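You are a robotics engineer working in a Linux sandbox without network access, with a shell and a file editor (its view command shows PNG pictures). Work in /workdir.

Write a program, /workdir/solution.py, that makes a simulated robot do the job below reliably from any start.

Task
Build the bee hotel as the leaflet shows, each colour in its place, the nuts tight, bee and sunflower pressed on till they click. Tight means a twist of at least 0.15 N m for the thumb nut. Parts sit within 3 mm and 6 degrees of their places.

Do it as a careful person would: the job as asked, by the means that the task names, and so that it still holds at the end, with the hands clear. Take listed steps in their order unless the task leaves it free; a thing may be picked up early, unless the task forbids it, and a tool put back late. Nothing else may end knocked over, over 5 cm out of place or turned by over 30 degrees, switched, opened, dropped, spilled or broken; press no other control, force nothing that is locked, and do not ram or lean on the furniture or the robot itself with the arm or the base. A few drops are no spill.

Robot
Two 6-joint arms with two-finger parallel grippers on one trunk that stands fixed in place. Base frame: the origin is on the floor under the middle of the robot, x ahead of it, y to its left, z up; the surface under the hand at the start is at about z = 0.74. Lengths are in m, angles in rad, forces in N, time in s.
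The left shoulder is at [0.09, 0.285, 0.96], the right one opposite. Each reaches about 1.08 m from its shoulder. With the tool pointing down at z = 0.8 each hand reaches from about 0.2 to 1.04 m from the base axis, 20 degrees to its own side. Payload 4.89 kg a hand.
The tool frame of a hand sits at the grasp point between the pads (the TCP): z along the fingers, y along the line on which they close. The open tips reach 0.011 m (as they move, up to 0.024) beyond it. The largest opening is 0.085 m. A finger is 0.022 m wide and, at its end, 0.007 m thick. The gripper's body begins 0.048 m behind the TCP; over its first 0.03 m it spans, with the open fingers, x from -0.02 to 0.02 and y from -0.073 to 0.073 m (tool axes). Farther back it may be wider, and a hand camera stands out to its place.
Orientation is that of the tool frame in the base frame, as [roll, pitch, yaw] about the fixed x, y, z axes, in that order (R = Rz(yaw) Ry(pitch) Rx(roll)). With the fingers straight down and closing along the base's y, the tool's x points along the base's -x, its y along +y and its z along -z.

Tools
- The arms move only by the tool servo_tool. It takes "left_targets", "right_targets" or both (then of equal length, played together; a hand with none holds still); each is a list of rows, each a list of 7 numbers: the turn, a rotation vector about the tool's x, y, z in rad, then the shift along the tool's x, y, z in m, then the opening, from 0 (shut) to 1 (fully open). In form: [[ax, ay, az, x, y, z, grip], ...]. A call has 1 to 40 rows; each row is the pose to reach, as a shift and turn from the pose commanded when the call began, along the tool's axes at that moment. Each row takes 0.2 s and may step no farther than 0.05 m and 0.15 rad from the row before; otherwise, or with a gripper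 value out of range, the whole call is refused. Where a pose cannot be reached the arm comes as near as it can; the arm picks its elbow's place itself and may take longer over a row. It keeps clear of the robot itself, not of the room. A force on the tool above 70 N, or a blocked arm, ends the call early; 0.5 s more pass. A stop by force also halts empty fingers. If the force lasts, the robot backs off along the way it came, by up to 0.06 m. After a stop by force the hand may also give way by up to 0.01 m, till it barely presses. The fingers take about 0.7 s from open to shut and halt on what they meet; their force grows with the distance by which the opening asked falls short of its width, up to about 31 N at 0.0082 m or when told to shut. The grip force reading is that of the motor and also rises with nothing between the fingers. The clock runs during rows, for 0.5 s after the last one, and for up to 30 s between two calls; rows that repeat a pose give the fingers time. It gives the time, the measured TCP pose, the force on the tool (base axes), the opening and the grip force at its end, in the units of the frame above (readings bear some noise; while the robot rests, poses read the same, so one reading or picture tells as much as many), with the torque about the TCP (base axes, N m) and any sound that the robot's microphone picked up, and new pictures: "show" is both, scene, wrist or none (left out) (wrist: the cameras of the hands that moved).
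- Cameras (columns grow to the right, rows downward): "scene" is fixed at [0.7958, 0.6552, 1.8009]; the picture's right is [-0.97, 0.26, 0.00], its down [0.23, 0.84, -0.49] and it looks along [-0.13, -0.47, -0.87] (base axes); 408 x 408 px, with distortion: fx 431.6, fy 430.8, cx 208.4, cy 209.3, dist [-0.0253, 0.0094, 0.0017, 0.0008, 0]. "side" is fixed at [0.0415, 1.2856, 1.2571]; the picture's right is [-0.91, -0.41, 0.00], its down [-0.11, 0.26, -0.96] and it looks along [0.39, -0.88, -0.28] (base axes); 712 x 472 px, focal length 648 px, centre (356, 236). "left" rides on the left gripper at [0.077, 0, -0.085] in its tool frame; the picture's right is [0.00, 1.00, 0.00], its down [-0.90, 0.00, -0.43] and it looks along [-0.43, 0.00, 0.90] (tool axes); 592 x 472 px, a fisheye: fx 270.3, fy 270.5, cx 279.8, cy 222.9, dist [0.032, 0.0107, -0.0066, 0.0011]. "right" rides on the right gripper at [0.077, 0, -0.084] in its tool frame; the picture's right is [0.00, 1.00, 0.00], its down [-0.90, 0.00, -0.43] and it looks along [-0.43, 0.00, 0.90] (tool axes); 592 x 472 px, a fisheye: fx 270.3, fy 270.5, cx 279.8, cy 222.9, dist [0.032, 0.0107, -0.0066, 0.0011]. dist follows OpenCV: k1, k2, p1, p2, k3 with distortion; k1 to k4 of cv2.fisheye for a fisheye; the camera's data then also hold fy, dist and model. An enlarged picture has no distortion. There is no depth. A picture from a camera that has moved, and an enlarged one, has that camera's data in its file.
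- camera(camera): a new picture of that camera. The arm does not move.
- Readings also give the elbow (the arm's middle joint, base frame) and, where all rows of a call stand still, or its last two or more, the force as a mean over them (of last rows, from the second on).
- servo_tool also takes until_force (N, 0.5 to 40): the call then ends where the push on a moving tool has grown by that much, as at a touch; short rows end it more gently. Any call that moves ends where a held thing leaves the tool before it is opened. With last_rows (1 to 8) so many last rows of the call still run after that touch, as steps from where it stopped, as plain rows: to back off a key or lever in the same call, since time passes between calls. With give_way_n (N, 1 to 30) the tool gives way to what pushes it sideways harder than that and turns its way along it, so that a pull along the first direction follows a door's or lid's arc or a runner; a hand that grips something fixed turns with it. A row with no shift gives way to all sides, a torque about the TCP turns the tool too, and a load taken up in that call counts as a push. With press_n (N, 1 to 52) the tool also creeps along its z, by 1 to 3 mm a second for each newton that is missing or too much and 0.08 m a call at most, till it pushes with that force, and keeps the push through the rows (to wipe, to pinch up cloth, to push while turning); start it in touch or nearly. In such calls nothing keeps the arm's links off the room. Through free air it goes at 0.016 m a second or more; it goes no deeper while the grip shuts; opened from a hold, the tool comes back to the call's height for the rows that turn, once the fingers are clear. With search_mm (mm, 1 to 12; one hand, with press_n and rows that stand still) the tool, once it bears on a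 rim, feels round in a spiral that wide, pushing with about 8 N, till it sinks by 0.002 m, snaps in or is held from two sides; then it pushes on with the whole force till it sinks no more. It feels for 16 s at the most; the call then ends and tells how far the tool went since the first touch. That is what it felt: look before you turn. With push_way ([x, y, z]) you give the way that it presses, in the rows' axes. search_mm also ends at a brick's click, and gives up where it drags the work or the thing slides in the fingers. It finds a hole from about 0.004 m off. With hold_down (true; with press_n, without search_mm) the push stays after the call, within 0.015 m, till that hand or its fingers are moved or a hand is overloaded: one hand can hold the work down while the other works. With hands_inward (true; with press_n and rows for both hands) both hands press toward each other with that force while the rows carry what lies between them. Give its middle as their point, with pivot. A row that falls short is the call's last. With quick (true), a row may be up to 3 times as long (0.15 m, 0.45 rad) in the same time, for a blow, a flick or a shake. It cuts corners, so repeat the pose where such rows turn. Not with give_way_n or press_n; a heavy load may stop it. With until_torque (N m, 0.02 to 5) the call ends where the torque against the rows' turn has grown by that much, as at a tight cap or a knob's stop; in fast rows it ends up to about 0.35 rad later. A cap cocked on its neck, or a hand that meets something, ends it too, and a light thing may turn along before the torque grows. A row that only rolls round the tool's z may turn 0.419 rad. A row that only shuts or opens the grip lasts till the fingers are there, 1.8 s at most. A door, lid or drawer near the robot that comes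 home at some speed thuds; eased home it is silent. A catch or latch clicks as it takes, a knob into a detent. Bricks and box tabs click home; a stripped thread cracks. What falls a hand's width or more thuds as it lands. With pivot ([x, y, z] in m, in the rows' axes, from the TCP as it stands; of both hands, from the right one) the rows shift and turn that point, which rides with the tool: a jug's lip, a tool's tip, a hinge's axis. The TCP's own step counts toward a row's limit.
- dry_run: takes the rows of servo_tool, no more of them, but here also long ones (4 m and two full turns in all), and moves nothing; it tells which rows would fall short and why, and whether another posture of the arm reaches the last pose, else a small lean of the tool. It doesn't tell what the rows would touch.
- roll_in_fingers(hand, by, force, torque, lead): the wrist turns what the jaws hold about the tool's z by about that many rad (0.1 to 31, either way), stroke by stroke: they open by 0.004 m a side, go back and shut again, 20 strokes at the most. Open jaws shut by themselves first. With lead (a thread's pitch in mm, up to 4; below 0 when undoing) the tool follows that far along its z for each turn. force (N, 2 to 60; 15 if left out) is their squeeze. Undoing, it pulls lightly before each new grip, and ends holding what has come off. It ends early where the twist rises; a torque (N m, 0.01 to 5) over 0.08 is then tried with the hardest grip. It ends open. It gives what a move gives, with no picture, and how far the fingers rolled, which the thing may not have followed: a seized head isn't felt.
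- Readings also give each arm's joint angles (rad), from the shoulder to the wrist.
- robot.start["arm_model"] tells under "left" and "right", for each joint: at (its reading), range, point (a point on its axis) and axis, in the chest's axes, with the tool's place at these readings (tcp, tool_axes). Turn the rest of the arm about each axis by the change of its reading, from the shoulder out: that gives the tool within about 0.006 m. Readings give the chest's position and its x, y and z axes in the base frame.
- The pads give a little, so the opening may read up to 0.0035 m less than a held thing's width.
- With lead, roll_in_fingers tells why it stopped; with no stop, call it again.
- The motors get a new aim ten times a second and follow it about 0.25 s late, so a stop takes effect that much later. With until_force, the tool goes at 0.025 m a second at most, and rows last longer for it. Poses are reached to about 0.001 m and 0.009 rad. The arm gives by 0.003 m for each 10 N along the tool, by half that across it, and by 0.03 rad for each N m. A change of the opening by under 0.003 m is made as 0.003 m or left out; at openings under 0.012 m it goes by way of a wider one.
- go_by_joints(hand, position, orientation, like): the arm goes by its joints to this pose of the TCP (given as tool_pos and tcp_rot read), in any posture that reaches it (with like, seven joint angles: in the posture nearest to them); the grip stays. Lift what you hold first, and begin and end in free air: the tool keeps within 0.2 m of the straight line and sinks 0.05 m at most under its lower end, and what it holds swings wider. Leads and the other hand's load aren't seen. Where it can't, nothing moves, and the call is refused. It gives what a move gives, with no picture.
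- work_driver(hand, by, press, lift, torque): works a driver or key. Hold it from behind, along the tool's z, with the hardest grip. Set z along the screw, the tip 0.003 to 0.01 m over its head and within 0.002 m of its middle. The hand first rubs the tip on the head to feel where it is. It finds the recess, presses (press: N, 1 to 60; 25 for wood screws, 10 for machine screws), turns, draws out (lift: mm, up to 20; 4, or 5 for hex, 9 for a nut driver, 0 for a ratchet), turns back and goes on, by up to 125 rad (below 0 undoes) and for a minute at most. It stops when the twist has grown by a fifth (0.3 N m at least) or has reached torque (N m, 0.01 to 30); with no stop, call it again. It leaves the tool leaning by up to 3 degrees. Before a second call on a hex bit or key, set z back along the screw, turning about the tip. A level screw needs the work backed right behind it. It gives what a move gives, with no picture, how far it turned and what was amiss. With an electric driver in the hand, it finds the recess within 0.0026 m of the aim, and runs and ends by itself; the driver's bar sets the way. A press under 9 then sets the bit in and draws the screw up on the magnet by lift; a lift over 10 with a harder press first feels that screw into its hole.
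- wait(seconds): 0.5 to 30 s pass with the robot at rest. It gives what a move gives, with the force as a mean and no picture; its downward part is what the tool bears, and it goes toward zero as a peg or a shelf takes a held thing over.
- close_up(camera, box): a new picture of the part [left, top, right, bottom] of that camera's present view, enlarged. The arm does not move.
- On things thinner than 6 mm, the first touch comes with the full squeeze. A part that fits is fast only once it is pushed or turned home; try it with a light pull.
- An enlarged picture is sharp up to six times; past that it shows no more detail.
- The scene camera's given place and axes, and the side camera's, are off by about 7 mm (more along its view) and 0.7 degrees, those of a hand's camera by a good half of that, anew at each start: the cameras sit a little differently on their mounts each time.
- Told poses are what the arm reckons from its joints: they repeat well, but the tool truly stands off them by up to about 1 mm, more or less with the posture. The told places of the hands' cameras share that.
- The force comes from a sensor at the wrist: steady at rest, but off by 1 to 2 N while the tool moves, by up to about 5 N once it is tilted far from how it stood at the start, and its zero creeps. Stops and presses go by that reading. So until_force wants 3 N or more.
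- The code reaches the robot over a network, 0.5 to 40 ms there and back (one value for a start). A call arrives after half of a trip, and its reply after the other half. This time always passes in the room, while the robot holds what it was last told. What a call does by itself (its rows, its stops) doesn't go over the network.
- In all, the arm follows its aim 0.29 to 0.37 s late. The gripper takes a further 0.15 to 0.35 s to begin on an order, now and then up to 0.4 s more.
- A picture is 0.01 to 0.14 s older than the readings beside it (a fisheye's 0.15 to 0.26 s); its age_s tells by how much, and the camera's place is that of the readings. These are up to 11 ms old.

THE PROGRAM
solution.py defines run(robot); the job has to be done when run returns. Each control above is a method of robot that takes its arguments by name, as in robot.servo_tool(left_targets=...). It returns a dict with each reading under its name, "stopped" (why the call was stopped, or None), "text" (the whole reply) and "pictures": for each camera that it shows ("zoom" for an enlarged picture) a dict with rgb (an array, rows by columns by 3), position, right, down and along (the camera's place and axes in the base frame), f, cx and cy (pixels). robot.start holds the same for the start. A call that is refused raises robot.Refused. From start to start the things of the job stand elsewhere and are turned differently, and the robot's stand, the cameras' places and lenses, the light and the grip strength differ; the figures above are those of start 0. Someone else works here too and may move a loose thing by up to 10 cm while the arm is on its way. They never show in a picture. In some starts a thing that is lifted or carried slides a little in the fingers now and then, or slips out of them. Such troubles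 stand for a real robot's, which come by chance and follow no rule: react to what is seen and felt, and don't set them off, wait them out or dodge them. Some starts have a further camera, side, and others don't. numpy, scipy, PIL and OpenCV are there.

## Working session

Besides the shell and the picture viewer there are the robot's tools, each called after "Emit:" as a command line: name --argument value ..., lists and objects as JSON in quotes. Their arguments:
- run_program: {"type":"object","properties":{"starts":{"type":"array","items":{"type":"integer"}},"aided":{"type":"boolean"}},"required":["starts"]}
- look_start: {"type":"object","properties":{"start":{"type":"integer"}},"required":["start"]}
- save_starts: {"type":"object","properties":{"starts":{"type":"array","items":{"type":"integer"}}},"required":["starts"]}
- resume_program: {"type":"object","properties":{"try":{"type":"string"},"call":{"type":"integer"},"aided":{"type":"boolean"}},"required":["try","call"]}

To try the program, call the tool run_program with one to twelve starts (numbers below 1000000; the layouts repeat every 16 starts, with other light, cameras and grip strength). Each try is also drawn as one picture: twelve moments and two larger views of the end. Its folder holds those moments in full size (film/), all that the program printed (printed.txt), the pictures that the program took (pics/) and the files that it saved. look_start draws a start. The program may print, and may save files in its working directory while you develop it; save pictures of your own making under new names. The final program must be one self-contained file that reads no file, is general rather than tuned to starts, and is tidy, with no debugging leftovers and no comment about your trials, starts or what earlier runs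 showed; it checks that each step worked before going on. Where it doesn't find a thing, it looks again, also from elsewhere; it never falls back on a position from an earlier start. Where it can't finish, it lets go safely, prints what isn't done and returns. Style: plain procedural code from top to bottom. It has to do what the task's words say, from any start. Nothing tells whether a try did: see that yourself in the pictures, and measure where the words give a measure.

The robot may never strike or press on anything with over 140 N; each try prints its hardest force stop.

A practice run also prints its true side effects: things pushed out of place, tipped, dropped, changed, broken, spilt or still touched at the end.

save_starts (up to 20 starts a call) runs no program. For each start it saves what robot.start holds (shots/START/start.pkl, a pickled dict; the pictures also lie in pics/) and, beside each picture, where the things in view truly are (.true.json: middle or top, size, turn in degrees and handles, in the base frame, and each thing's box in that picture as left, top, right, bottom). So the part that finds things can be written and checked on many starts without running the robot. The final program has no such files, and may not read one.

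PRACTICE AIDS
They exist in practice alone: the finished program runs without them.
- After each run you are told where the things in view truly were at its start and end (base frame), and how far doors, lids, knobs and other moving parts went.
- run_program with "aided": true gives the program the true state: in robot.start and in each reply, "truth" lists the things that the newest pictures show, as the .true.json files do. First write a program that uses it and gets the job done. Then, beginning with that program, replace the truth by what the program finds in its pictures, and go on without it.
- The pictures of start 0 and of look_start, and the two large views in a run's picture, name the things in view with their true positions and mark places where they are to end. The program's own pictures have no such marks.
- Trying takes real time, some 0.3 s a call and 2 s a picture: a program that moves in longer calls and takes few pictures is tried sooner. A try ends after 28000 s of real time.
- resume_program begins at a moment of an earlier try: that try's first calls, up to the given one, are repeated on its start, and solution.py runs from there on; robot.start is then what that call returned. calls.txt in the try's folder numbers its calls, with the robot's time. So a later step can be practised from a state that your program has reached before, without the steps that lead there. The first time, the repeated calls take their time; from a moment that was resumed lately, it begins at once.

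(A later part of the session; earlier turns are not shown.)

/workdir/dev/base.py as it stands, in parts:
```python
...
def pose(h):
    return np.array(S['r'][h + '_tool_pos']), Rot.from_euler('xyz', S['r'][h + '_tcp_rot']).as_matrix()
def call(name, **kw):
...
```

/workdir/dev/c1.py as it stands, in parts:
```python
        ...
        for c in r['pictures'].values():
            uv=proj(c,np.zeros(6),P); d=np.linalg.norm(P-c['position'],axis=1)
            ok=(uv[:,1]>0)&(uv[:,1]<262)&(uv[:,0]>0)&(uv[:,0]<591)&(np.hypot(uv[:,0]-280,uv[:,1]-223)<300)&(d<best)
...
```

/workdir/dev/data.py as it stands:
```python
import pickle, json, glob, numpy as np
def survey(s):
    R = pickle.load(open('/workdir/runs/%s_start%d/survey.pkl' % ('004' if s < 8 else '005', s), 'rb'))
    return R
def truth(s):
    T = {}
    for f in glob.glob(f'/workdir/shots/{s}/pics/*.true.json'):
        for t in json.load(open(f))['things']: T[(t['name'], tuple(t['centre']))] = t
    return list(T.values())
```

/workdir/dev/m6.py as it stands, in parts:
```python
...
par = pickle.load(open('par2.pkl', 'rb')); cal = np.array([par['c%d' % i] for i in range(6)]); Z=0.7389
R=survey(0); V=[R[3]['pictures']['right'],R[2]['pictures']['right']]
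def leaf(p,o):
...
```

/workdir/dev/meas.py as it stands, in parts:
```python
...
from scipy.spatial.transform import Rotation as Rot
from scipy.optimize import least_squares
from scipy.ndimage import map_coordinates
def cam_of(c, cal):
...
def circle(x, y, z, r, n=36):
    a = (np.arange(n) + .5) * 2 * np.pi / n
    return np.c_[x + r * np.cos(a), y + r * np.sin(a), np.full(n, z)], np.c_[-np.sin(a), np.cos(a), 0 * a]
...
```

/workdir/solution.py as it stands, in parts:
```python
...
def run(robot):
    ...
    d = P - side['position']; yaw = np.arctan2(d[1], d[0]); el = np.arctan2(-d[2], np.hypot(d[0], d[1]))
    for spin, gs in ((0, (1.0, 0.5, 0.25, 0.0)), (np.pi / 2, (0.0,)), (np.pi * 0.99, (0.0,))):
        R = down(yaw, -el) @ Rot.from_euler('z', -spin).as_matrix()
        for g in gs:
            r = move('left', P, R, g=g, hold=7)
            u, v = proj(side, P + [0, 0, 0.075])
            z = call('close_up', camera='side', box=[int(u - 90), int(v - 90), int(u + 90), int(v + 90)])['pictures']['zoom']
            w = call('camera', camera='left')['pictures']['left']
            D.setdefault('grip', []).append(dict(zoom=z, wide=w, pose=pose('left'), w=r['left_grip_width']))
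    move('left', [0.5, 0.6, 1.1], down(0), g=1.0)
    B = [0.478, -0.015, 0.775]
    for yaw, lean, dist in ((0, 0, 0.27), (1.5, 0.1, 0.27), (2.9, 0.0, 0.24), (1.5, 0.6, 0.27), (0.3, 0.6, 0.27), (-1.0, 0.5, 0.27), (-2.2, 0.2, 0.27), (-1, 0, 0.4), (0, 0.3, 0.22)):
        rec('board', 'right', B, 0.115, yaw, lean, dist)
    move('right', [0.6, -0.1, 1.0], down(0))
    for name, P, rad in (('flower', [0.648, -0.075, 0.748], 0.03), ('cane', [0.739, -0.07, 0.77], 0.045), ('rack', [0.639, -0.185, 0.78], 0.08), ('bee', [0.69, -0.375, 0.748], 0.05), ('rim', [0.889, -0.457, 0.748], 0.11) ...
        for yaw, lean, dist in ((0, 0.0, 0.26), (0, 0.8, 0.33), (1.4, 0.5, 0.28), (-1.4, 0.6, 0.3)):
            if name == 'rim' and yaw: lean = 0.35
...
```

View /workdir/pics/s.png

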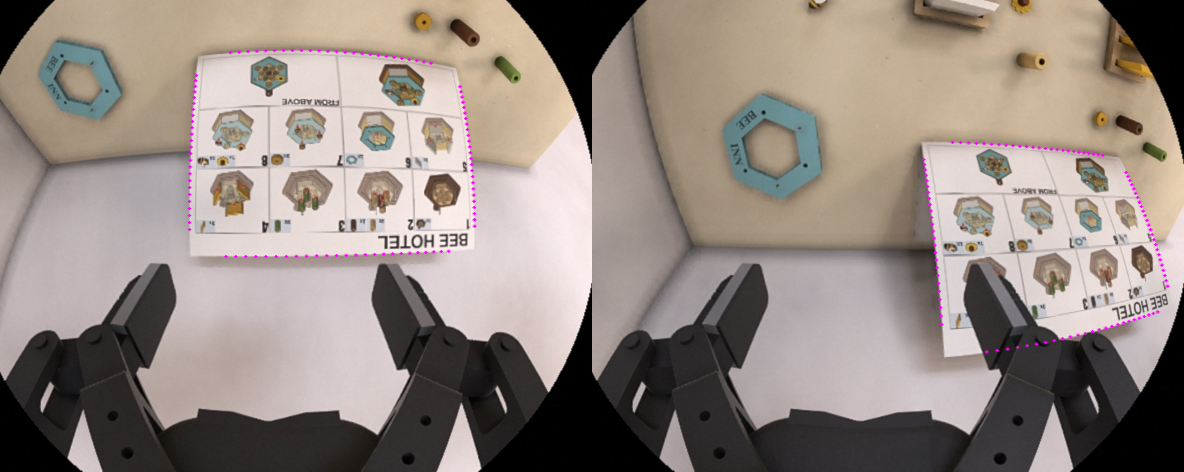

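```bash
mkdir -p /workdir/dev/src; cd /workdir/dev/src; cat > 10_shapes.py <<'EOF'
"""Builds the bee hotel: canes, wall slats, rim, thumb nuts, sunflower and bee.

Lengths are in mm and poses are 4 x 4 matrices in the base frame; only the calls to the
robot use metres. A thing's own frame has its origin under its middle, with z up.
"""
import cv2
import numpy as np
from numpy.linalg import inv, norm
from scipy.optimize import least_squares
from scipy.spatial import ConvexHull
from scipy.spatial.transform import Rotation

HANDS = ('left', 'right')
UP = np.array([0.0, 0.0, 1.0])


# ---------------------------------------------------------------- geometry

def frame(x=0.0, y=0.0, z=0.0, yaw=0.0):
    c, s = np.cos(yaw), np.sin(yaw)
    return np.array([[c, -s, 0, x], [s, c, 0, y], [0, 0, 1, z], [0, 0, 0, 1.0]])


def twist(six):
    """The pose that turns by six[:3] (a rotation vector) and shifts by six[3:]."""
    pose = np.eye(4)
    pose[:3, :3] = Rotation.from_rotvec(six[:3]).as_matrix()
    pose[:3, 3] = six[3:]
    return pose


def carried(pose, points):
    return points @ pose[:3, :3].T + pose[:3, 3]


def raised(pose, height):
    return frame(z=height) @ pose


def yaw_of(pose):
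    return np.arctan2(pose[1, 0], pose[0, 0])


def lean_of(pose):
    return np.arccos(np.clip(pose[2, 2], -1, 1))


def wrapped(angle):
    return (angle + np.pi) % (2 * np.pi) - np.pi


def polar(radius, degrees):
    return radius * np.cos(np.radians(degrees)), radius * np.sin(np.radians(degrees))


def oval(a, b=None, at=(0, 0), turn=0.0, corners=32):
    t = np.arange(corners) * 2 * np.pi / corners
    return np.c_[a * np.cos(t), (b or a) * np.sin(t)] @ frame(yaw=turn)[:2, :2].T + at


def hexagon(apothem):
    return oval(apothem / np.cos(np.pi / 6), turn=np.pi / 6, corners=6)


def oblong(x0, x1, y0, y1):
    return np.array([[x0, y0], [x1, y0], [x1, y1], [x0, y1]], float)


def at_height(outline, z):
    return np.c_[outline, np.full(len(outline), float(z))]


def along(path, gap):
    """Evenly spread points on a closed path, and the path's direction at each."""
    points, ways = [], []
    for a, b in zip(path, np.roll(path, -1, 0)):
        count = max(1, round(norm(b - a) / gap))
        points.append(a + np.outer((np.arange(count) + 0.5) / count, b - a))
        ways.append(np.tile((b - a) / norm(b - a), (count, 1)))
    return np.vstack(points), np.vstack(ways)


def body(outline, z0, z1, top=None):
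    """A convex body: its faces, for sight lines, and points all over it, for clearances."""
    low, high = at_height(outline, z0), at_height(outline if top is None else top, z1)
    faces = np.unique(ConvexHull(np.vstack([low, high])).equations.round(5), axis=0)
    rings = [low + (high - low) * t for t in np.linspace(0, 1, int((z1 - z0) / 9) + 2)]
    rings += [high.mean(0) + (high - high.mean(0)) * t for t in (0.25, 0.5, 0.75)]
    points = np.vstack([np.vstack([ring, along(ring, 5)[0]]) for ring in rings])
    keep = np.unique((points / 3).round(), axis=0, return_index=True)[1]
    return dict(faces=faces, points=points[keep], corners=np.vstack([low, high]))


def hidden(points, eye, pose, bodies, margin):
    """Which points the bodies, grown by the margin, hide from the eye."""
    points, eye = carried(inv(pose), points), carried(inv(pose), eye)
    result = np.zeros(len(points), bool)
    for one in bodies:
        normals, offsets = one['faces'][:, :3], one['faces'][:, 3]
        rate = (eye - points) @ normals.T + 1e-9
        t = (margin - offsets - points @ normals.T) / rate
        result |= np.where(rate < 0, t, 0).max(1).clip(0) < np.where(rate > 0, t, 1).min(1)
    return result


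# ---------------------------------------------------------------- the kit
# bodies: convex pieces.  walls: upright outlines, seen as silhouettes.  lines: edges between
# two colours.  paint: (colour, weight, outline, height), with weights below 0 for "not here".

STUD_RADIUS = 61.5
STUD_ANGLES = (90, 210, 330)
SOCKETS = [(0, 0)] + [polar(29, a) for a in range(0, 360, 60)]
STUDS = [polar(STUD_RADIUS, a) for a in STUD_ANGLES]
PEGS = [polar(STUD_RADIUS, a) for a in (30, 150)]
SLAT = np.array([[-40, -5], [40, -5], [34.3, 5], [-34.3, 5]])
WINGS = [oval(7.5, 3.6, (-1, 4.8 * side), -0.48 * side, 20) for side in (1, -1)]
PETALS = np.array([polar(r, a + b) for a in range(0, 360, 36)
                   for r, b in ((18.7, 0), (17.0, 10.5), (14.3, 18), (17.0, 25.5))])
RIM_SIDES = [np.vstack([np.roll(hexagon(78), -k, 0)[:2], np.roll(hexagon(46), -k, 0)[1::-1]])
             for k in range(6)]

SHAPES = {
    'cane': dict(
        bodies=[body(oval(11.8, corners=16), 0.8, 53.6)],
        walls=[(oval(11.8), 0.8, 53.6)],
        lines=[at_height(oval(5), 55)],
        paint=[('own', 0.6, oval(8), 55), ('own', 0.2, oval(8), 38), ('own', 0.2, oval(8), 20),
               ('own', -0.3, oval(1.5), 55), ('own', -0.5, oval(16), 55)]),
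    'slat': dict(
        bodies=[body(SLAT, 0, 66)],
        walls=[(SLAT, 0, 66)],
        lines=[],
        paint=[('own', 0.7, oblong(-33, 33, -2.5, 2.5), 66), ('own', 0.3, oblong(-33, 33, -2.5, 2.5), 45),
               ('own', -0.7, oblong(-46, 46, -10, 10), 66)]),
    'rim': dict(
        bodies=[body(side, 0, 9) for side in RIM_SIDES] + [body(oval(2, at=p, corners=6), 9, 15) for p in PEGS],
        walls=[(hexagon(78), 0, 9), (hexagon(46)[::-1], 0, 9)],
        lines=[at_height(oval(3.6, at=p, corners=12), 9) for p in STUDS],
        paint=[('teal', 0.5, hexagon(74.5), 9), ('teal', 0.5, hexagon(49), 9),
               ('teal', -0.5, hexagon(83), 9), ('teal', -0.5, hexagon(41), 9)]),
    'nut': dict(
        bodies=[body(oval(12.9, corners=16), 4.6, 13.4), body(oval(6, corners=8), 0, 4.6)],
        walls=[(oval(12.9), 4.6, 13.4)],
        lines=[at_height(oval(3.3), 14)],
        paint=[('yellow', 0.5, oval(6), 14), ('yellow', 0.5, oval(10), 14), ('yellow', -0.6, oval(17.5), 8),
               ('brown', -0.5, oval(5.5), 14), ('black', -0.5, oval(8), 14), ('white', -0.5, oval(6), 14)]),
    'sunflower': dict(
        bodies=[body(oval(14.3, corners=10, turn=np.pi / 10), 0, 3.3), body(oval(7.5, corners=16), 3.3, 13.4)],
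        walls=[(PETALS, 0, 3.3), (oval(7.5), 3.3, 13.4)],
        lines=[],
        paint=[('yellow', 0.4, oval(12.5), 3), ('yellow', 0.1, oval(16, corners=10), 3), ('brown', 0.5, oval(4), 14),
               ('yellow', -0.1, oval(18, corners=10, turn=np.pi / 10), 3), ('yellow', -0.5, oval(23), 3)]),
    'bee': dict(
        bodies=[body(oval(16, 8.4, corners=16), 0, 10.5)],
        walls=[(oval(16, 8.4), 0, 10.5)],
        lines=[at_height(wing, 14.9) for wing in WINGS],
        paint=[('white', 0.2, oval(4.5, 1.5, (-1, 4.8 * side), -0.48 * side), 15) for side in (1, -1)]
        + [('black', 0.2, oval(1, 3, (13, 0)), 11), ('black', 0.1, oval(0.5, 2, (-14, 0)), 10),
           ('yellow', 0.15, oval(0.5, 4, (8.7, 0)), 13), ('yellow', 0.15, oval(0.5, 4, (-10, 0)), 12),
           ('white', -0.3, oval(22, 16), 5), ('black', -0.3, oval(22, 16), 5), ('yellow', -0.3, oval(22, 16), 5)]),
    'board': dict(
        bodies=[body(hexagon(82), 0, 16), body(hexagon(47), 16, 46), body(oblong(-13, 13, 85, 120), 0, 5)]
        + [body(oval(3, at=p, corners=8), 16, 90) for p in STUDS],
        walls=[(hexagon(82), 0, 16), (hexagon(47), 16, 46)],
        lines=[at_height(oval(12.3, at=p, corners=24), 46) for p in SOCKETS] + [at_height(hexagon(70.85), 16)],
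        paint=[('brown', 0.6, hexagon(77), 16), ('brown', 0.2, oblong(-8, 8, 98, 114), 5),
               ('wood', 0.2, hexagon(44), 46), ('brown', -0.6, hexagon(89), 10)]),
    'rack': dict(
        bodies=[body(oblong(-52, 52, -60, 60), 0, 18)],
        walls=[(oblong(-52, 52, -60, 60), 0.5, 18)],
        lines=[],
        paint=[('wood', 0.6, oblong(-47, 47, -55, 55), 18), ('wood', -0.6, oblong(-60, 60, -68, 68), 14)]),
    'leaflet': dict(
        bodies=[body(oblong(0, 200, -211, 211), 0, 262, oblong(148, 152, -211, 211))],
        walls=[],
        lines=[np.array([[0, -211, 2], [150, -211, 263], [150, 211, 263], [0, 211, 2.0]])],
        paint=[('white', 0.25, oblong(z * 0.577 - 1, z * 0.577 + 1, -204, 204), z) for z in (8, 60)]
        + [('white', 0.125, oval(1, 4, (z * 0.577, y)), z) for z in (8, 60) for y in (-202, 202)]
        + [('white', -0.125, oval(1, 4, (z * 0.577, y)), z) for z in (8, 60) for y in (-224, 224)]
        + [('white', -0.5, oblong(-12, -10, -204, 204), 0)]),
    'table': dict(
        bodies=[], walls=[], lines=[],
        paint=[('table', 1.0, oblong(-380, 380, -630, 630), 0), ('table', -1.0, oblong(-420, 420, -670, 670), 0)]),
}
RACK_SLOTS = [frame(0, y, 8) for y in (-42, 0, 42)]

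# The things on the table. One that rests in a rack or on the board has that as its holder,
# and its pose is then given in the holder's frame.
things = []


def new_thing(kind, colour=None, pose=None, holder=None):
    return dict(kind=kind, colour=colour, pose=np.eye(4) if pose is None else pose, holder=holder, done=False)


def pose_of(thing):
    return thing['pose'] if thing['holder'] is None else pose_of(thing['holder']) @ thing['pose']


def set_pose(thing, pose):
    thing['pose'] = pose if thing['holder'] is None else inv(pose_of(thing['holder'])) @ pose


def load_of(holder):
    return [thing for thing in things if thing['holder'] is holder]


def name_of(thing):
    return ' '.join(word for word in (thing['colour'], thing['kind']) if word)


def first(kind):
    return next((thing for thing in things if thing['kind'] == kind), None)


def others_than(thing):
    return [other for other in things if other is not thing]


EOF
cat > 20_vision.py <<'EOF'
# ---------------------------------------------------------------- pictures

# Ranges of lightness, red over green and blue over green, as logarithms against the table top.
COLOURS = {
    'table': ((-0.9, 0.6), (-0.05, 0.05), (-0.06, 0.06)),
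    'green': ((-1.6, 0.6), (-1.0, -0.07), (-2.0, -0.14)),
    'teal': ((-1.2, 0.6), (-2.0, -0.17), (0.02, 1.0)),
    'beige': ((-0.75, 0.6), (0.0, 0.21), (-0.42, -0.14)),
    'wood': ((-0.8, 0.6), (0.035, 0.2), (-0.32, -0.05)),
    'brown': ((-2.0, -0.5), (0.11, 1.0), (-0.42, 0.1)),
    'yellow': ((-1.3, 0.9), (0.02, 0.6), (-3.0, -0.45)),
    'white': ((-0.7, 0.9), (-0.13, 0.04), (0.05, 0.3)),
    'black': ((-5.0, -0.75), (-0.2, 0.13), (-0.3, 0.5)),
}
SOFTNESS = (0.25, 0.05, 0.06)

camera_error = {hand: np.eye(4) for hand in HANDS}    # true camera pose in the frame of the told one
table_tint = {}                                       # the table's hue as each camera sees it
table_height = {hand: 740.0 for hand in HANDS}        # as each arm reckons it


def fingertip_reach(opening):
    """How far the fingertips stand beyond the TCP; the fingers swing on 57 mm links."""
    return np.sqrt(57.1 ** 2 - (opening / 2 - 4.9) ** 2) - 32.5


def gripper_boxes(opening):
    """The hand as boxes (x0, x1, y0, y1, z0, z1) in the tool frame; mirror them in y for the rest."""
    tip, y = fingertip_reach(opening), opening / 2
    return np.array([
        [-11, 11, y, y + 7, tip - 38, tip], [-8, 8, y, y + 13, tip - 38, tip - 6],
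        [-13, 13, y, y + 19, tip - 44, tip - 34], [-15, 15, y - 2, y + 32, tip - 60, tip - 42],
        [-20, 20, 0, min(y + 48, 70), tip - 76, tip - 56], [-20, 20, 0, 72, -100, -48],
        [-42, 42, 0, 44, -190, -96], [-60, 60, 0, 60, -310, -180],
        [62, 99, 0, 14, -118, -81], [-56, -30, 0, 17, -122, -79]], float)


def camera_pose(pic):
    return pic['told'] @ camera_error[pic['hand']]


def project(pic, points, camera=None):
    q = carried(inv(camera_pose(pic) if camera is None else camera), points)
    off_axis = np.hypot(q[:, 0], q[:, 1]) + 1e-9
    angle = np.arctan2(off_axis, q[:, 2])
    return q[:, :2] * (lens_radius(pic, angle) / off_axis)[:, None] * pic['focal'] + pic['centre']


def lens_radius(pic, angle):
    if pic['fisheye'] is None:
        return np.tan(np.minimum(angle, 1.5))
    return angle * np.polyval([*pic['fisheye'][::-1], 1], np.minimum(angle, 1.5) ** 2)


def sight_lines(pic, pixels):
    """Unit vectors, in the base frame, along which these pixels look."""
    flat = (pixels - pic['centre']) / pic['focal']
    radius = norm(flat, axis=1) + 1e-9
    angles = np.linspace(0, 1.45, 400)
    angle = np.interp(radius, lens_radius(pic, angles), angles)
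    return np.c_[flat * (np.sin(angle) / radius)[:, None], np.cos(angle)] @ camera_pose(pic)[:3, :3].T


def sample(image, pixels):
    return cv2.remap(image, pixels.astype(np.float32), None, cv2.INTER_LINEAR)


def prepare(raw, hand, tool, opening):
    """A hand camera's picture with its geometry, the part that the gripper leaves clear, and its tints."""
    u, _, vt = np.linalg.svd(np.c_[raw['right'], raw['down'], raw['along']])
    told = frame(*np.array(raw['position']) * 1000)
    told[:3, :3] = u @ vt
    pic = dict(hand=hand, told=told, tool=tool, centre=np.array([raw['cx'], raw['cy']]),
               focal=np.array([raw['f'], raw.get('fy', raw['f'])]),
               fisheye=raw['dist'] if raw.get('model') == 'fisheye' else None,
               rgb=cv2.GaussianBlur(raw['rgb'].astype(np.float32), (0, 0), 0.8), shares={})
    height, width = raw['rgb'].shape[:2]
    grid = np.stack(np.meshgrid(np.arange(2, width, 4), np.arange(2, height, 4)), -1)
    rays = sight_lines(pic, grid.reshape(-1, 2))
    eye = camera_pose(pic)[:3, 3]
    signs = np.array([[1, 0, 0], [-1, 0, 0], [0, 1, 0], [0, -1, 0], [0, 0, 1], [0, 0, -1]])
    boxes = [dict(faces=np.c_[signs * [1, side, 1], -b[1::2].repeat(2) * [1, 0, 1, 0, 1, 0]
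                              + b[::2].repeat(2) * [0, 1, 0, 1, 0, 1]])
             for b in gripper_boxes(opening)[:6] for side in (1, -1)]
    clear = ~hidden(eye + 400 * rays, eye, tool, boxes, 2.0)
    if pic['fisheye'] is not None:
        clear &= rays @ told[:3, 2] > np.cos(1.03)
    small = cv2.erode(clear.reshape(grid.shape[:2]).astype(np.float32), np.ones((3, 3)))
    pic['clear'] = cv2.resize(small, (width, height))
    logs = np.log(pic['rgb'] + 8)
    tints = np.dstack([logs[..., 1], logs[..., 0] - logs[..., 1], logs[..., 2] - logs[..., 1]])
    seen = tints[2::4, 2::4].reshape(-1, 3)[clear]
    if hand not in table_tint:
        table_tint[hand] = np.median(tints[2::4, 2::4].reshape(-1, 3)[clear & (rays[:, 2] < -0.85)], axis=0)[1:]
    hue = table_tint[hand]
    for _ in range(3):
        bare = (norm(seen[:, 1:] - hue, axis=1) < 0.045) & (seen[:, 0] > np.percentile(seen[:, 0], 90) - 0.7)
        if bare.sum() > 200:
            hue = np.median(seen[bare, 1:], axis=0)
    lightness = np.percentile(seen[bare, 0], 60) if bare.sum() > 200 else np.percentile(seen[:, 0], 85)
    pic['tints'] = (tints - np.r_[lightness, hue]).astype(np.float32)
    return pic


def share_of(pic, colour):
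    """For each pixel, from 0 to 1, how far it has this colour."""
    if colour not in pic['shares']:
        share = 1.0
        for k, ((low, high), soft) in enumerate(zip(COLOURS[colour], SOFTNESS)):
            tint = pic['tints'][..., k]
            share = share * np.clip(np.minimum(tint - low, high - tint) / soft + 0.5, 0, 1)
        pic['shares'][colour] = share
    return pic['shares'][colour]


# ---------------------------------------------------------------- finding things by their colours

def paint_of(thing):
    """The colours of a thing, and of what rests in it, as (colour, weight, points in its frame)."""
    marks = []
    for one in [thing] + load_of(thing):
        place = np.eye(4) if one is thing else one['pose']
        for colour, weight, outline, z in SHAPES[one['kind']]['paint']:
            points = at_height(outline, z)
            points = along(points, 2)[0] if len(outline) < 10 else points
            marks.append((one['colour'] if colour == 'own' else colour, weight, carried(place, points)))
    total = sum(weight for _, weight, _ in marks if weight > 0)
    return [(colour, weight / total, points) for colour, weight, points in marks]


def plan_view(pics, colour, z, xs, ys):
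    """A map of a colour on the level z above the table, merged from all the pictures."""
    total, weights = 0.0, 1e-3
    for pic in pics:
        key = (z, xs[0], ys[0], len(xs), len(ys))
        if key not in pic.setdefault('levels', {}):
            points = np.stack(np.meshgrid(xs, ys, [table_height[pic['hand']] + z], indexing='ij'), -1).reshape(-1, 3)
            pixels = project(pic, points).reshape(len(xs), len(ys), 2).astype(np.float32)
            steepness = (pic['told'][2, 3] - points[:, 2]) / norm(points - pic['told'][:3, 3], axis=1)
            weight = sample(pic['clear'], pixels) * (steepness ** 4).reshape(len(xs), len(ys))
            pic['levels'][key] = pixels, weight.astype(np.float32)
        pixels, weight = pic['levels'][key]
        total, weights = total + weight * sample(share_of(pic, colour), pixels), weights + weight
    return (total / weights).astype(np.float32)


def match(pics, thing, area, cell, yaws, base=0.0, avoid=()):
    """The upright pose, with its middle within the area, at which the thing's colours fit best."""
    marks = paint_of(thing)
    half = int(max(norm(points[:, :2], axis=1).max() for _, _, points in marks) / cell) + 1
    xs = np.arange(area[0] - half * cell, area[1] + (half + 1) * cell, cell)
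    ys = np.arange(area[2] - half * cell, area[3] + (half + 1) * cell, cell)
    layers = {}
    for colour, weight, points in marks:
        layers.setdefault((colour, round(points[:, 2].mean() + base)), []).append((weight, points))
    maps = {key: plan_view(pics, *key, xs, ys) for key in layers}
    xs, ys = xs[half:-half], ys[half:-half]
    taken = np.zeros((len(xs), len(ys)), np.uint8)
    for other in avoid:
        for one in SHAPES[other['kind']]['bodies']:
            corners = (carried(pose_of(other), one['corners'])[:, :2] - [xs[0], ys[0]]) / cell
            cv2.fillConvexPoly(taken, cv2.convexHull(corners[:, ::-1].round().astype(np.int32)), 1)
    taken = cv2.dilate(taken, np.ones((3, 3), np.uint8), iterations=max(1, int(7 / cell)))
    best = -np.inf, None
    for yaw in yaws:
        score = -9.0 * taken
        for key, parts in layers.items():
            kernel = np.zeros((2 * half + 1, 2 * half + 1), np.float32)
            for weight, points in parts:
                cells = (carried(frame(yaw=yaw), points)[:, :2] / cell).round().astype(int) + half
                np.add.at(kernel, (cells[:, 0], cells[:, 1]), weight / len(points))
            score = score + cv2.matchTemplate(maps[key], kernel, cv2.TM_CCORR)
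        i, j = np.unravel_index(score.argmax(), score.shape)
        if score[i, j] > best[0]:
            best = float(score[i, j]), frame(xs[i], ys[j], table_height[pics[0]['hand']] + base, yaw)
    return best


def around(pose, radius):
    return pose[0, 3] - radius, pose[0, 3] + radius, pose[1, 3] - radius, pose[1, 3] + radius


# ---------------------------------------------------------------- measuring things by their edges

def edges_in_view(pic, thing, pose, others):
    """Points on those edges of a thing that the picture should show, in the thing's frame, with directions."""
    shape = SHAPES[thing['kind']]
    eye = camera_pose(pic)[:3, 3]
    own_eye = carried(inv(pose), eye)
    found = [along(line, 3) for line in shape['lines']]
    for outline, z0, z1 in shape['walls']:
        sides = np.roll(outline, -1, 0) - outline
        facing = (sides[:, ::-1] * [1, -1] * (own_eye[:2] - outline)).sum(1) > 0
        for z, sign in ((z0, 1), (z1, -1)):
            points, ways = along(at_height(outline, z), 3)
            shown = sign * (ways[:, 1::-1] * [1, -1] * (own_eye - points)[:, :2]).sum(1) * (own_eye[2] - z) > 0
            found.append((points[shown], ways[shown]))
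        for corner in outline[facing != np.roll(facing, 1)]:
            zs = np.arange(z0 + 1.5, z1 - 1, 2.5)
            if norm(own_eye[:2] - corner) > 0.15 * abs(own_eye[2]):
                found.append((np.c_[np.tile(corner, (len(zs), 1)), zs], np.tile(UP, (len(zs), 1))))
    points, ways = (np.vstack(part) for part in zip(*found))
    world = carried(pose, points)
    keep = ~hidden(world, eye, pose, shape['bodies'], -0.3) & (sample(pic['clear'], project(pic, world)[None])[0] > 0.99)
    for other in others:
        place = pose @ other['pose'] if other['holder'] is thing else pose_of(other)
        if norm(place[:2, 3] - pose[:2, 3]) < 260:
            keep &= ~hidden(world, eye, place, SHAPES[other['kind']]['bodies'], 0.3 if other is thing['holder'] else 1.2)
    return points[keep], ways[keep]


def observe(pic, thing, pose, window, others):
    """Looks across each expected edge, window mm to both sides, for the sharpest change of colour."""
    points, ways = edges_in_view(pic, thing, pose, others)
    if len(points) == 0:
        return dict(pic=pic, points=points, pixels=np.zeros((0, 2)), across=np.zeros((0, 2)), expected=0, scale=1.0)
    pixels = project(pic, carried(pose, points))
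    run = project(pic, carried(pose, points + 0.1 * ways)) - pixels
    run /= norm(run, axis=1, keepdims=True) + 1e-12
    across = run[:, ::-1] * [1, -1]
    scale = pic['focal'][0] / norm(carried(pose, points).mean(0) - pic['told'][:3, 3])
    width = max(2.0, window * scale)
    steps = np.arange(-width - 1, width + 1.01, 0.5)
    lines = pixels[:, None] + across[:, None] * steps[:, None]
    profile = sum(sample(pic['rgb'], lines + run[:, None] * shift) for shift in (-1.5, 0, 1.5)) / 3
    change = norm(profile[:, 2:] - profile[:, :-2], axis=2)
    before, here, after = change[:, :-2], change[:, 1:-1], change[:, 2:]
    peaks = here * (here >= before) * (here >= after)
    k = np.arange(len(points)), np.argmax(np.sqrt(peaks) * np.exp(-0.5 * (steps[2:-2] / width) ** 2), axis=1)
    offset = steps[2:-2][k[1]] + 0.25 * (before - after)[k] / np.minimum((before - 2 * here + after)[k], -1e-6)
    good = peaks[k] > max(2.0, 2.2 * np.percentile(change, 20))
    return dict(pic=pic, points=points[good], pixels=(pixels + across * offset[:, None])[good],
                across=across[good], expected=len(points), scale=scale)


def misses(seen, pose, camera=None):
    """How far, in mm, the observed edges lie from where this pose puts them."""
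    pixels = project(seen['pic'], carried(pose, seen['points']), camera)
    return ((pixels - seen['pixels']) * seen['across']).sum(1) / seen['scale']


def solve(residuals, slack, noise):
    """Robust least squares for a correction whose parts are each expected within their slack."""
    slack = np.array(slack, float)
    free = slack > 0

    def spread(x):
        full = np.zeros(len(slack))
        full[free] = x * slack[free]
        return full

    def cost(x):
        r = residuals(spread(x)) / noise
        return np.r_[np.sign(r) * np.sqrt(np.log1p(r * r)) * 0.7, x]

    return spread(least_squares(cost, np.zeros(free.sum()), method='lm', max_nfev=200).x)


def measure(pics, thing, guess, slack, windows=(2.0, 1.0, 0.6), axes=None):
    """Fits a thing's edges. The correction is a twist in the given axes, or in the thing's own.

    Returns the pose, and the share and the number of the expected edge points that were found there."""
    axes = guess if axes is None else axes
    others = others_than(thing)
    six = np.zeros(6)

    def posed(change):
        return axes @ twist(change) @ inv(axes) @ guess

    for window in windows:
        seen = [observe(pic, thing, posed(six), window, others) for pic in pics]
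        if sum(len(one['points']) for one in seen) < 8:
            return guess, 0.0, 0
        start = six
        six = start + solve(lambda step: np.concatenate([misses(one, posed(start + step)) for one in seen]),
                            slack, max(0.2, window / 3)) if window > windows[-1] else solve_from(seen, posed, start, slack)
    hits = sum(int((abs(misses(one, posed(six))) < max(0.35, 0.7 / one['scale'])).sum()) for one in seen)
    return posed(six), hits / sum(one['expected'] for one in seen), hits


EOF
python3 - <<'EOF'
import re
p='/workdir/dev/src/20_vision.py'; s=open(p).read()
s=s.replace('''def solve(residuals, slack, noise):
    """Robust least squares for a correction whose parts are each expected within their slack."""
    slack = np.array(slack, float)
''','''def solve(residuals, start, slack, noise):
    """Robust least squares for a correction whose parts are each expected within their slack of 0."""
    slack = np.array(slack, float)
''').replace("least_squares(cost, np.zeros(free.sum()), method='lm', max_nfev=200).x)","least_squares(cost, start[free] / slack[free] + 1e-6, diff_step=None, max_nfev=25).x)".replace(" + 1e-6, diff_step=None",""))
s=s.replace('''        start = six
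        six = start + solve(lambda step: np.concatenate([misses(one, posed(start + step)) for one in seen]),
                            slack, max(0.2, window / 3)) if window > windows[-1] else solve_from(seen, posed, start, slack)
''','''        six = solve(lambda change: np.concatenate([misses(one, posed(change)) for one in seen]),
                    six, slack, max(0.2, window / 3))
''')
s=s.replace('''    def cost(x):
        r = residuals(spread(x)) / noise
        return np.r_[np.sign(r) * np.sqrt(np.log1p(r * r)) * 0.7, x]

    return spread(least_squares(cost, start[free] / slack[free], max_nfev=25).x)
''','''    x = start[free] / slack[free]
    for _ in range(3):
        r = residuals(spread(x)) / noise
        slope = np.array([residuals(spread(x + 1e-3 * unit)) / noise - r for unit in np.eye(len(x))]).T / 1e-3
        step = np.zeros(len(x))
        for _ in range(6):
            weighted = slope.T * 0.5 / (1 + (r + slope @ step) ** 2)
            step = -np.linalg.solve(weighted @ slope + np.eye(len(x)), weighted @ r + x)
        x = x + step
    return spread(x)
''')
open(p,'w').write(s)
p='/workdir/dev/src/10_shapes.py'; s=open(p).read()
s=s.replace("from scipy.optimize import least_squares\n","")
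open(p,'w').write(s)
EOF
cd ..; cat > lib.py <<'EOF'
import glob
for _f in sorted(glob.glob('/workdir/dev/src/[0-8]*.py')): exec(compile(open(_f).read(), _f, 'exec'))
def reply_pic(r, hand, key=None):
    T = frame(*np.array(r[hand + '_tool_pos']) * 1000); T[:3, :3] = Rotation.from_euler('xyz', r[hand + '_tcp_rot']).as_matrix()
    return prepare(r['pictures'][key or hand], hand, T, r[hand + '_grip_width'] * 1000)
def overlay(pic, L=None, scale=1):
    im = np.ascontiguousarray((pic['rgb'][..., ::-1] * (0.6 + 0.4 * pic['clear'][..., None])).astype(np.uint8))
    if scale != 1: im = cv2.resize(im, None, fx=scale, fy=scale)
    for t in (things if L is None else L):
        if t['kind'] == 'table': continue
        P, _ = edges_in_view(pic, t, pose_of(t), others_than(t))
        if len(P):
            for u in project(pic, carried(pose_of(t), P)): cv2.circle(im, tuple(np.round(((u + .5) * scale - .5) * 16).astype(int)), 12, (255, 0, 255), -1, cv2.LINE_AA, 4)
    return im
EOF
cat > t1.py <<'EOF'
exec(open('lib.py').read())
from data import survey, truth
import time, sys
np.set_printoptions(precision=1, suppress=True, linewidth=200)
def calibrate_from(pics, board):
    hand = pics[0]['hand']; seen = []
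    for pic in pics:
        sc, pose = match([pic], board, around(board['pose'], 25), 1.5, yaw_of(board['pose']) + np.radians([-4, -2, 0, 2, 4]))
        pose, share, n = measure([pic], board, pose, [.03, .03, .05, 8, 8, 15], (5, 4, 3, 2, 1))
        if share > 0.6 and n > 200: seen.append(observe(pic, board, pose, 1, []))
    g = board['pose']
    x = np.zeros(12)
    for noise in (5, 1, .3):
        x = solve(lambda x: np.concatenate([misses(o, g @ twist(x[:6]), o['pic']['told'] @ twist(x[6:])) for o in seen]), x, [0, 0, .1, 20, 20, 0.5, .01, .01, .01, 4, 4, 8], noise)
    camera_error[hand] = twist(x[6:]); board['pose'] = g @ twist(x[:6])
    return len(seen), x[9:]
for s in map(int, sys.argv[1:]):
    t0 = time.time(); things.clear(); table_tint.clear()
    for h in HANDS: camera_error[h] = np.eye(4)
    R = survey(s); pics = [reply_pic(r, h) for r in R[:3] for h in HANDS]
    table = new_thing('table'); sc, table['pose'] = match(pics, table, (600, 950, -300, 100), 10, [0]); 
    x, y = table['pose'][:2, 3]; area = (x - 390, x + 390, y - 640, y + 640)
    out = ['table %.2f %d %d' % (sc, x, y)]
    def find(t, cell, yaws, extra=False):
        sc, t['pose'] = match(pics, t, area, cell, np.radians(yaws), avoid=[o for o in things if o['holder'] is None])
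        if extra: out.append('(%.2f)' % sc); return
        things.append(t); out.append('%s %.2f' % (name_of(t), sc)); return t
    find(new_thing('leaflet'), 5, range(-8, 9, 2))
    board = find(new_thing('board'), 4, range(0, 360, 6))
    for h in HANDS: out.append(str(calibrate_from([p for p in pics if p['hand'] == h], board)))
    for p in pics: p['levels'] = {}
    find(new_thing('rim'), 4, range(0, 60, 6))
    for c in ('yellow', 'white'):
        rack = new_thing('rack'); things.extend(new_thing('slat', c, p, rack) for p in RACK_SLOTS); find(rack, 3, range(-180, 0, 5))
    for c, n in (('green', 3), ('brown', 1), ('beige', 3)):
        for k in range(n): find(new_thing('cane', c), 2, [0])
        find(new_thing('cane', c), 2, [0], True)
    find(new_thing('sunflower'), 2, [0]); find(new_thing('sunflower'), 2, [0], True)
    find(new_thing('bee'), 2, range(0, 360, 20)); find(new_thing('bee'), 2, range(0, 360, 20), True)
    for k in range(3): find(new_thing('nut'), 2, [0])
    find(new_thing('nut'), 2, [0], True)
    err = []
    for t in truth(s):
        kind = [k for k in SHAPES if k in t['name']][0]
        c = [pose_of(o) @ [0, 12.8 * (kind == 'board'), 0, 1] for o in things if o['kind'] == kind and (o['colour'] or '') in t['name']]
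        err.append(min(norm(p[:2] - np.array(t['centre'][:2]) * 1000) for p in c))
    print(s, 'maxerr %.1f' % max(err), '%.0fs' % (time.time() - t0), ' '.join(out).replace(' cane', '').replace('array', ''))
    cv2.imwrite('../pics/det%d.png' % s, np.hstack([overlay(p)[:400] for p in (pics[2], pics[3], pics[5])]))
EOF
python3 t1.py 0 4 11
```

```text
0 maxerr 10.8 11s table 0.86 700 -50 leaflet 0.87 board 0.80 (2, ([-0.1, -1. ,  6.1])) (2, ([-0.3, -0.7,  8.2])) rim 0.88 rack 0.68 rack 0.73 green 0.62 green 0.62 green 0.60 (0.26) brown 0.57 (0.21) beige 0.76 beige 0.67 beige 0.56 (0.23) sunflower 0.65 (0.40) bee 0.55 (0.31) nut 0.89 nut 0.86 nut 0.84 (0.15)
4 maxerr 4.8 11s table 0.83 730 -190 leaflet 0.87 board 0.91 (2, ([ 0. , -0.8,  0.7])) (3, ([-0.2,  4.8,  6.1])) rim 0.81 rack 0.68 rack 0.79 green 0.58 green 0.57 green 0.57 (0.22) brown 0.51 (0.29) beige 0.77 beige 0.56 beige 0.51 (0.20) sunflower 0.80 (0.45) bee 0.44 (0.44) nut 0.82 nut 0.81 nut 0.78 (0.14)
11 maxerr 5.1 11s table 0.82 850 -160 leaflet 0.83 board 0.76 (3, ([ 0.1, -5.1, -1.8])) (3, ([-0.5,  1.2,  9.2])) rim 0.83 rack 0.67 rack 0.76 green 0.84 green 0.58 green 0.51 (0.27) brown 0.51 (0.29) beige 0.85 beige 0.76 beige 0.76 (0.18) sunflower 0.78 (0.37) bee 0.32 (0.31) nut 0.88 nut 0.85 nut 0.74 (0.19)
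```

```bash
cd /workdir; ls; ls dev dev/src
```

```text
dev
pics
runs
shots
solution.py
start0
dev:
base.py
c1.py
data.py
lib.py
m1.py
m2.py
m3.py
m4.py
m5.py
m6.py
meas.py
par.pkl
par2.pkl
sheet.py
src
t1.py

dev/src:
10_shapes.py
20_vision.py
```

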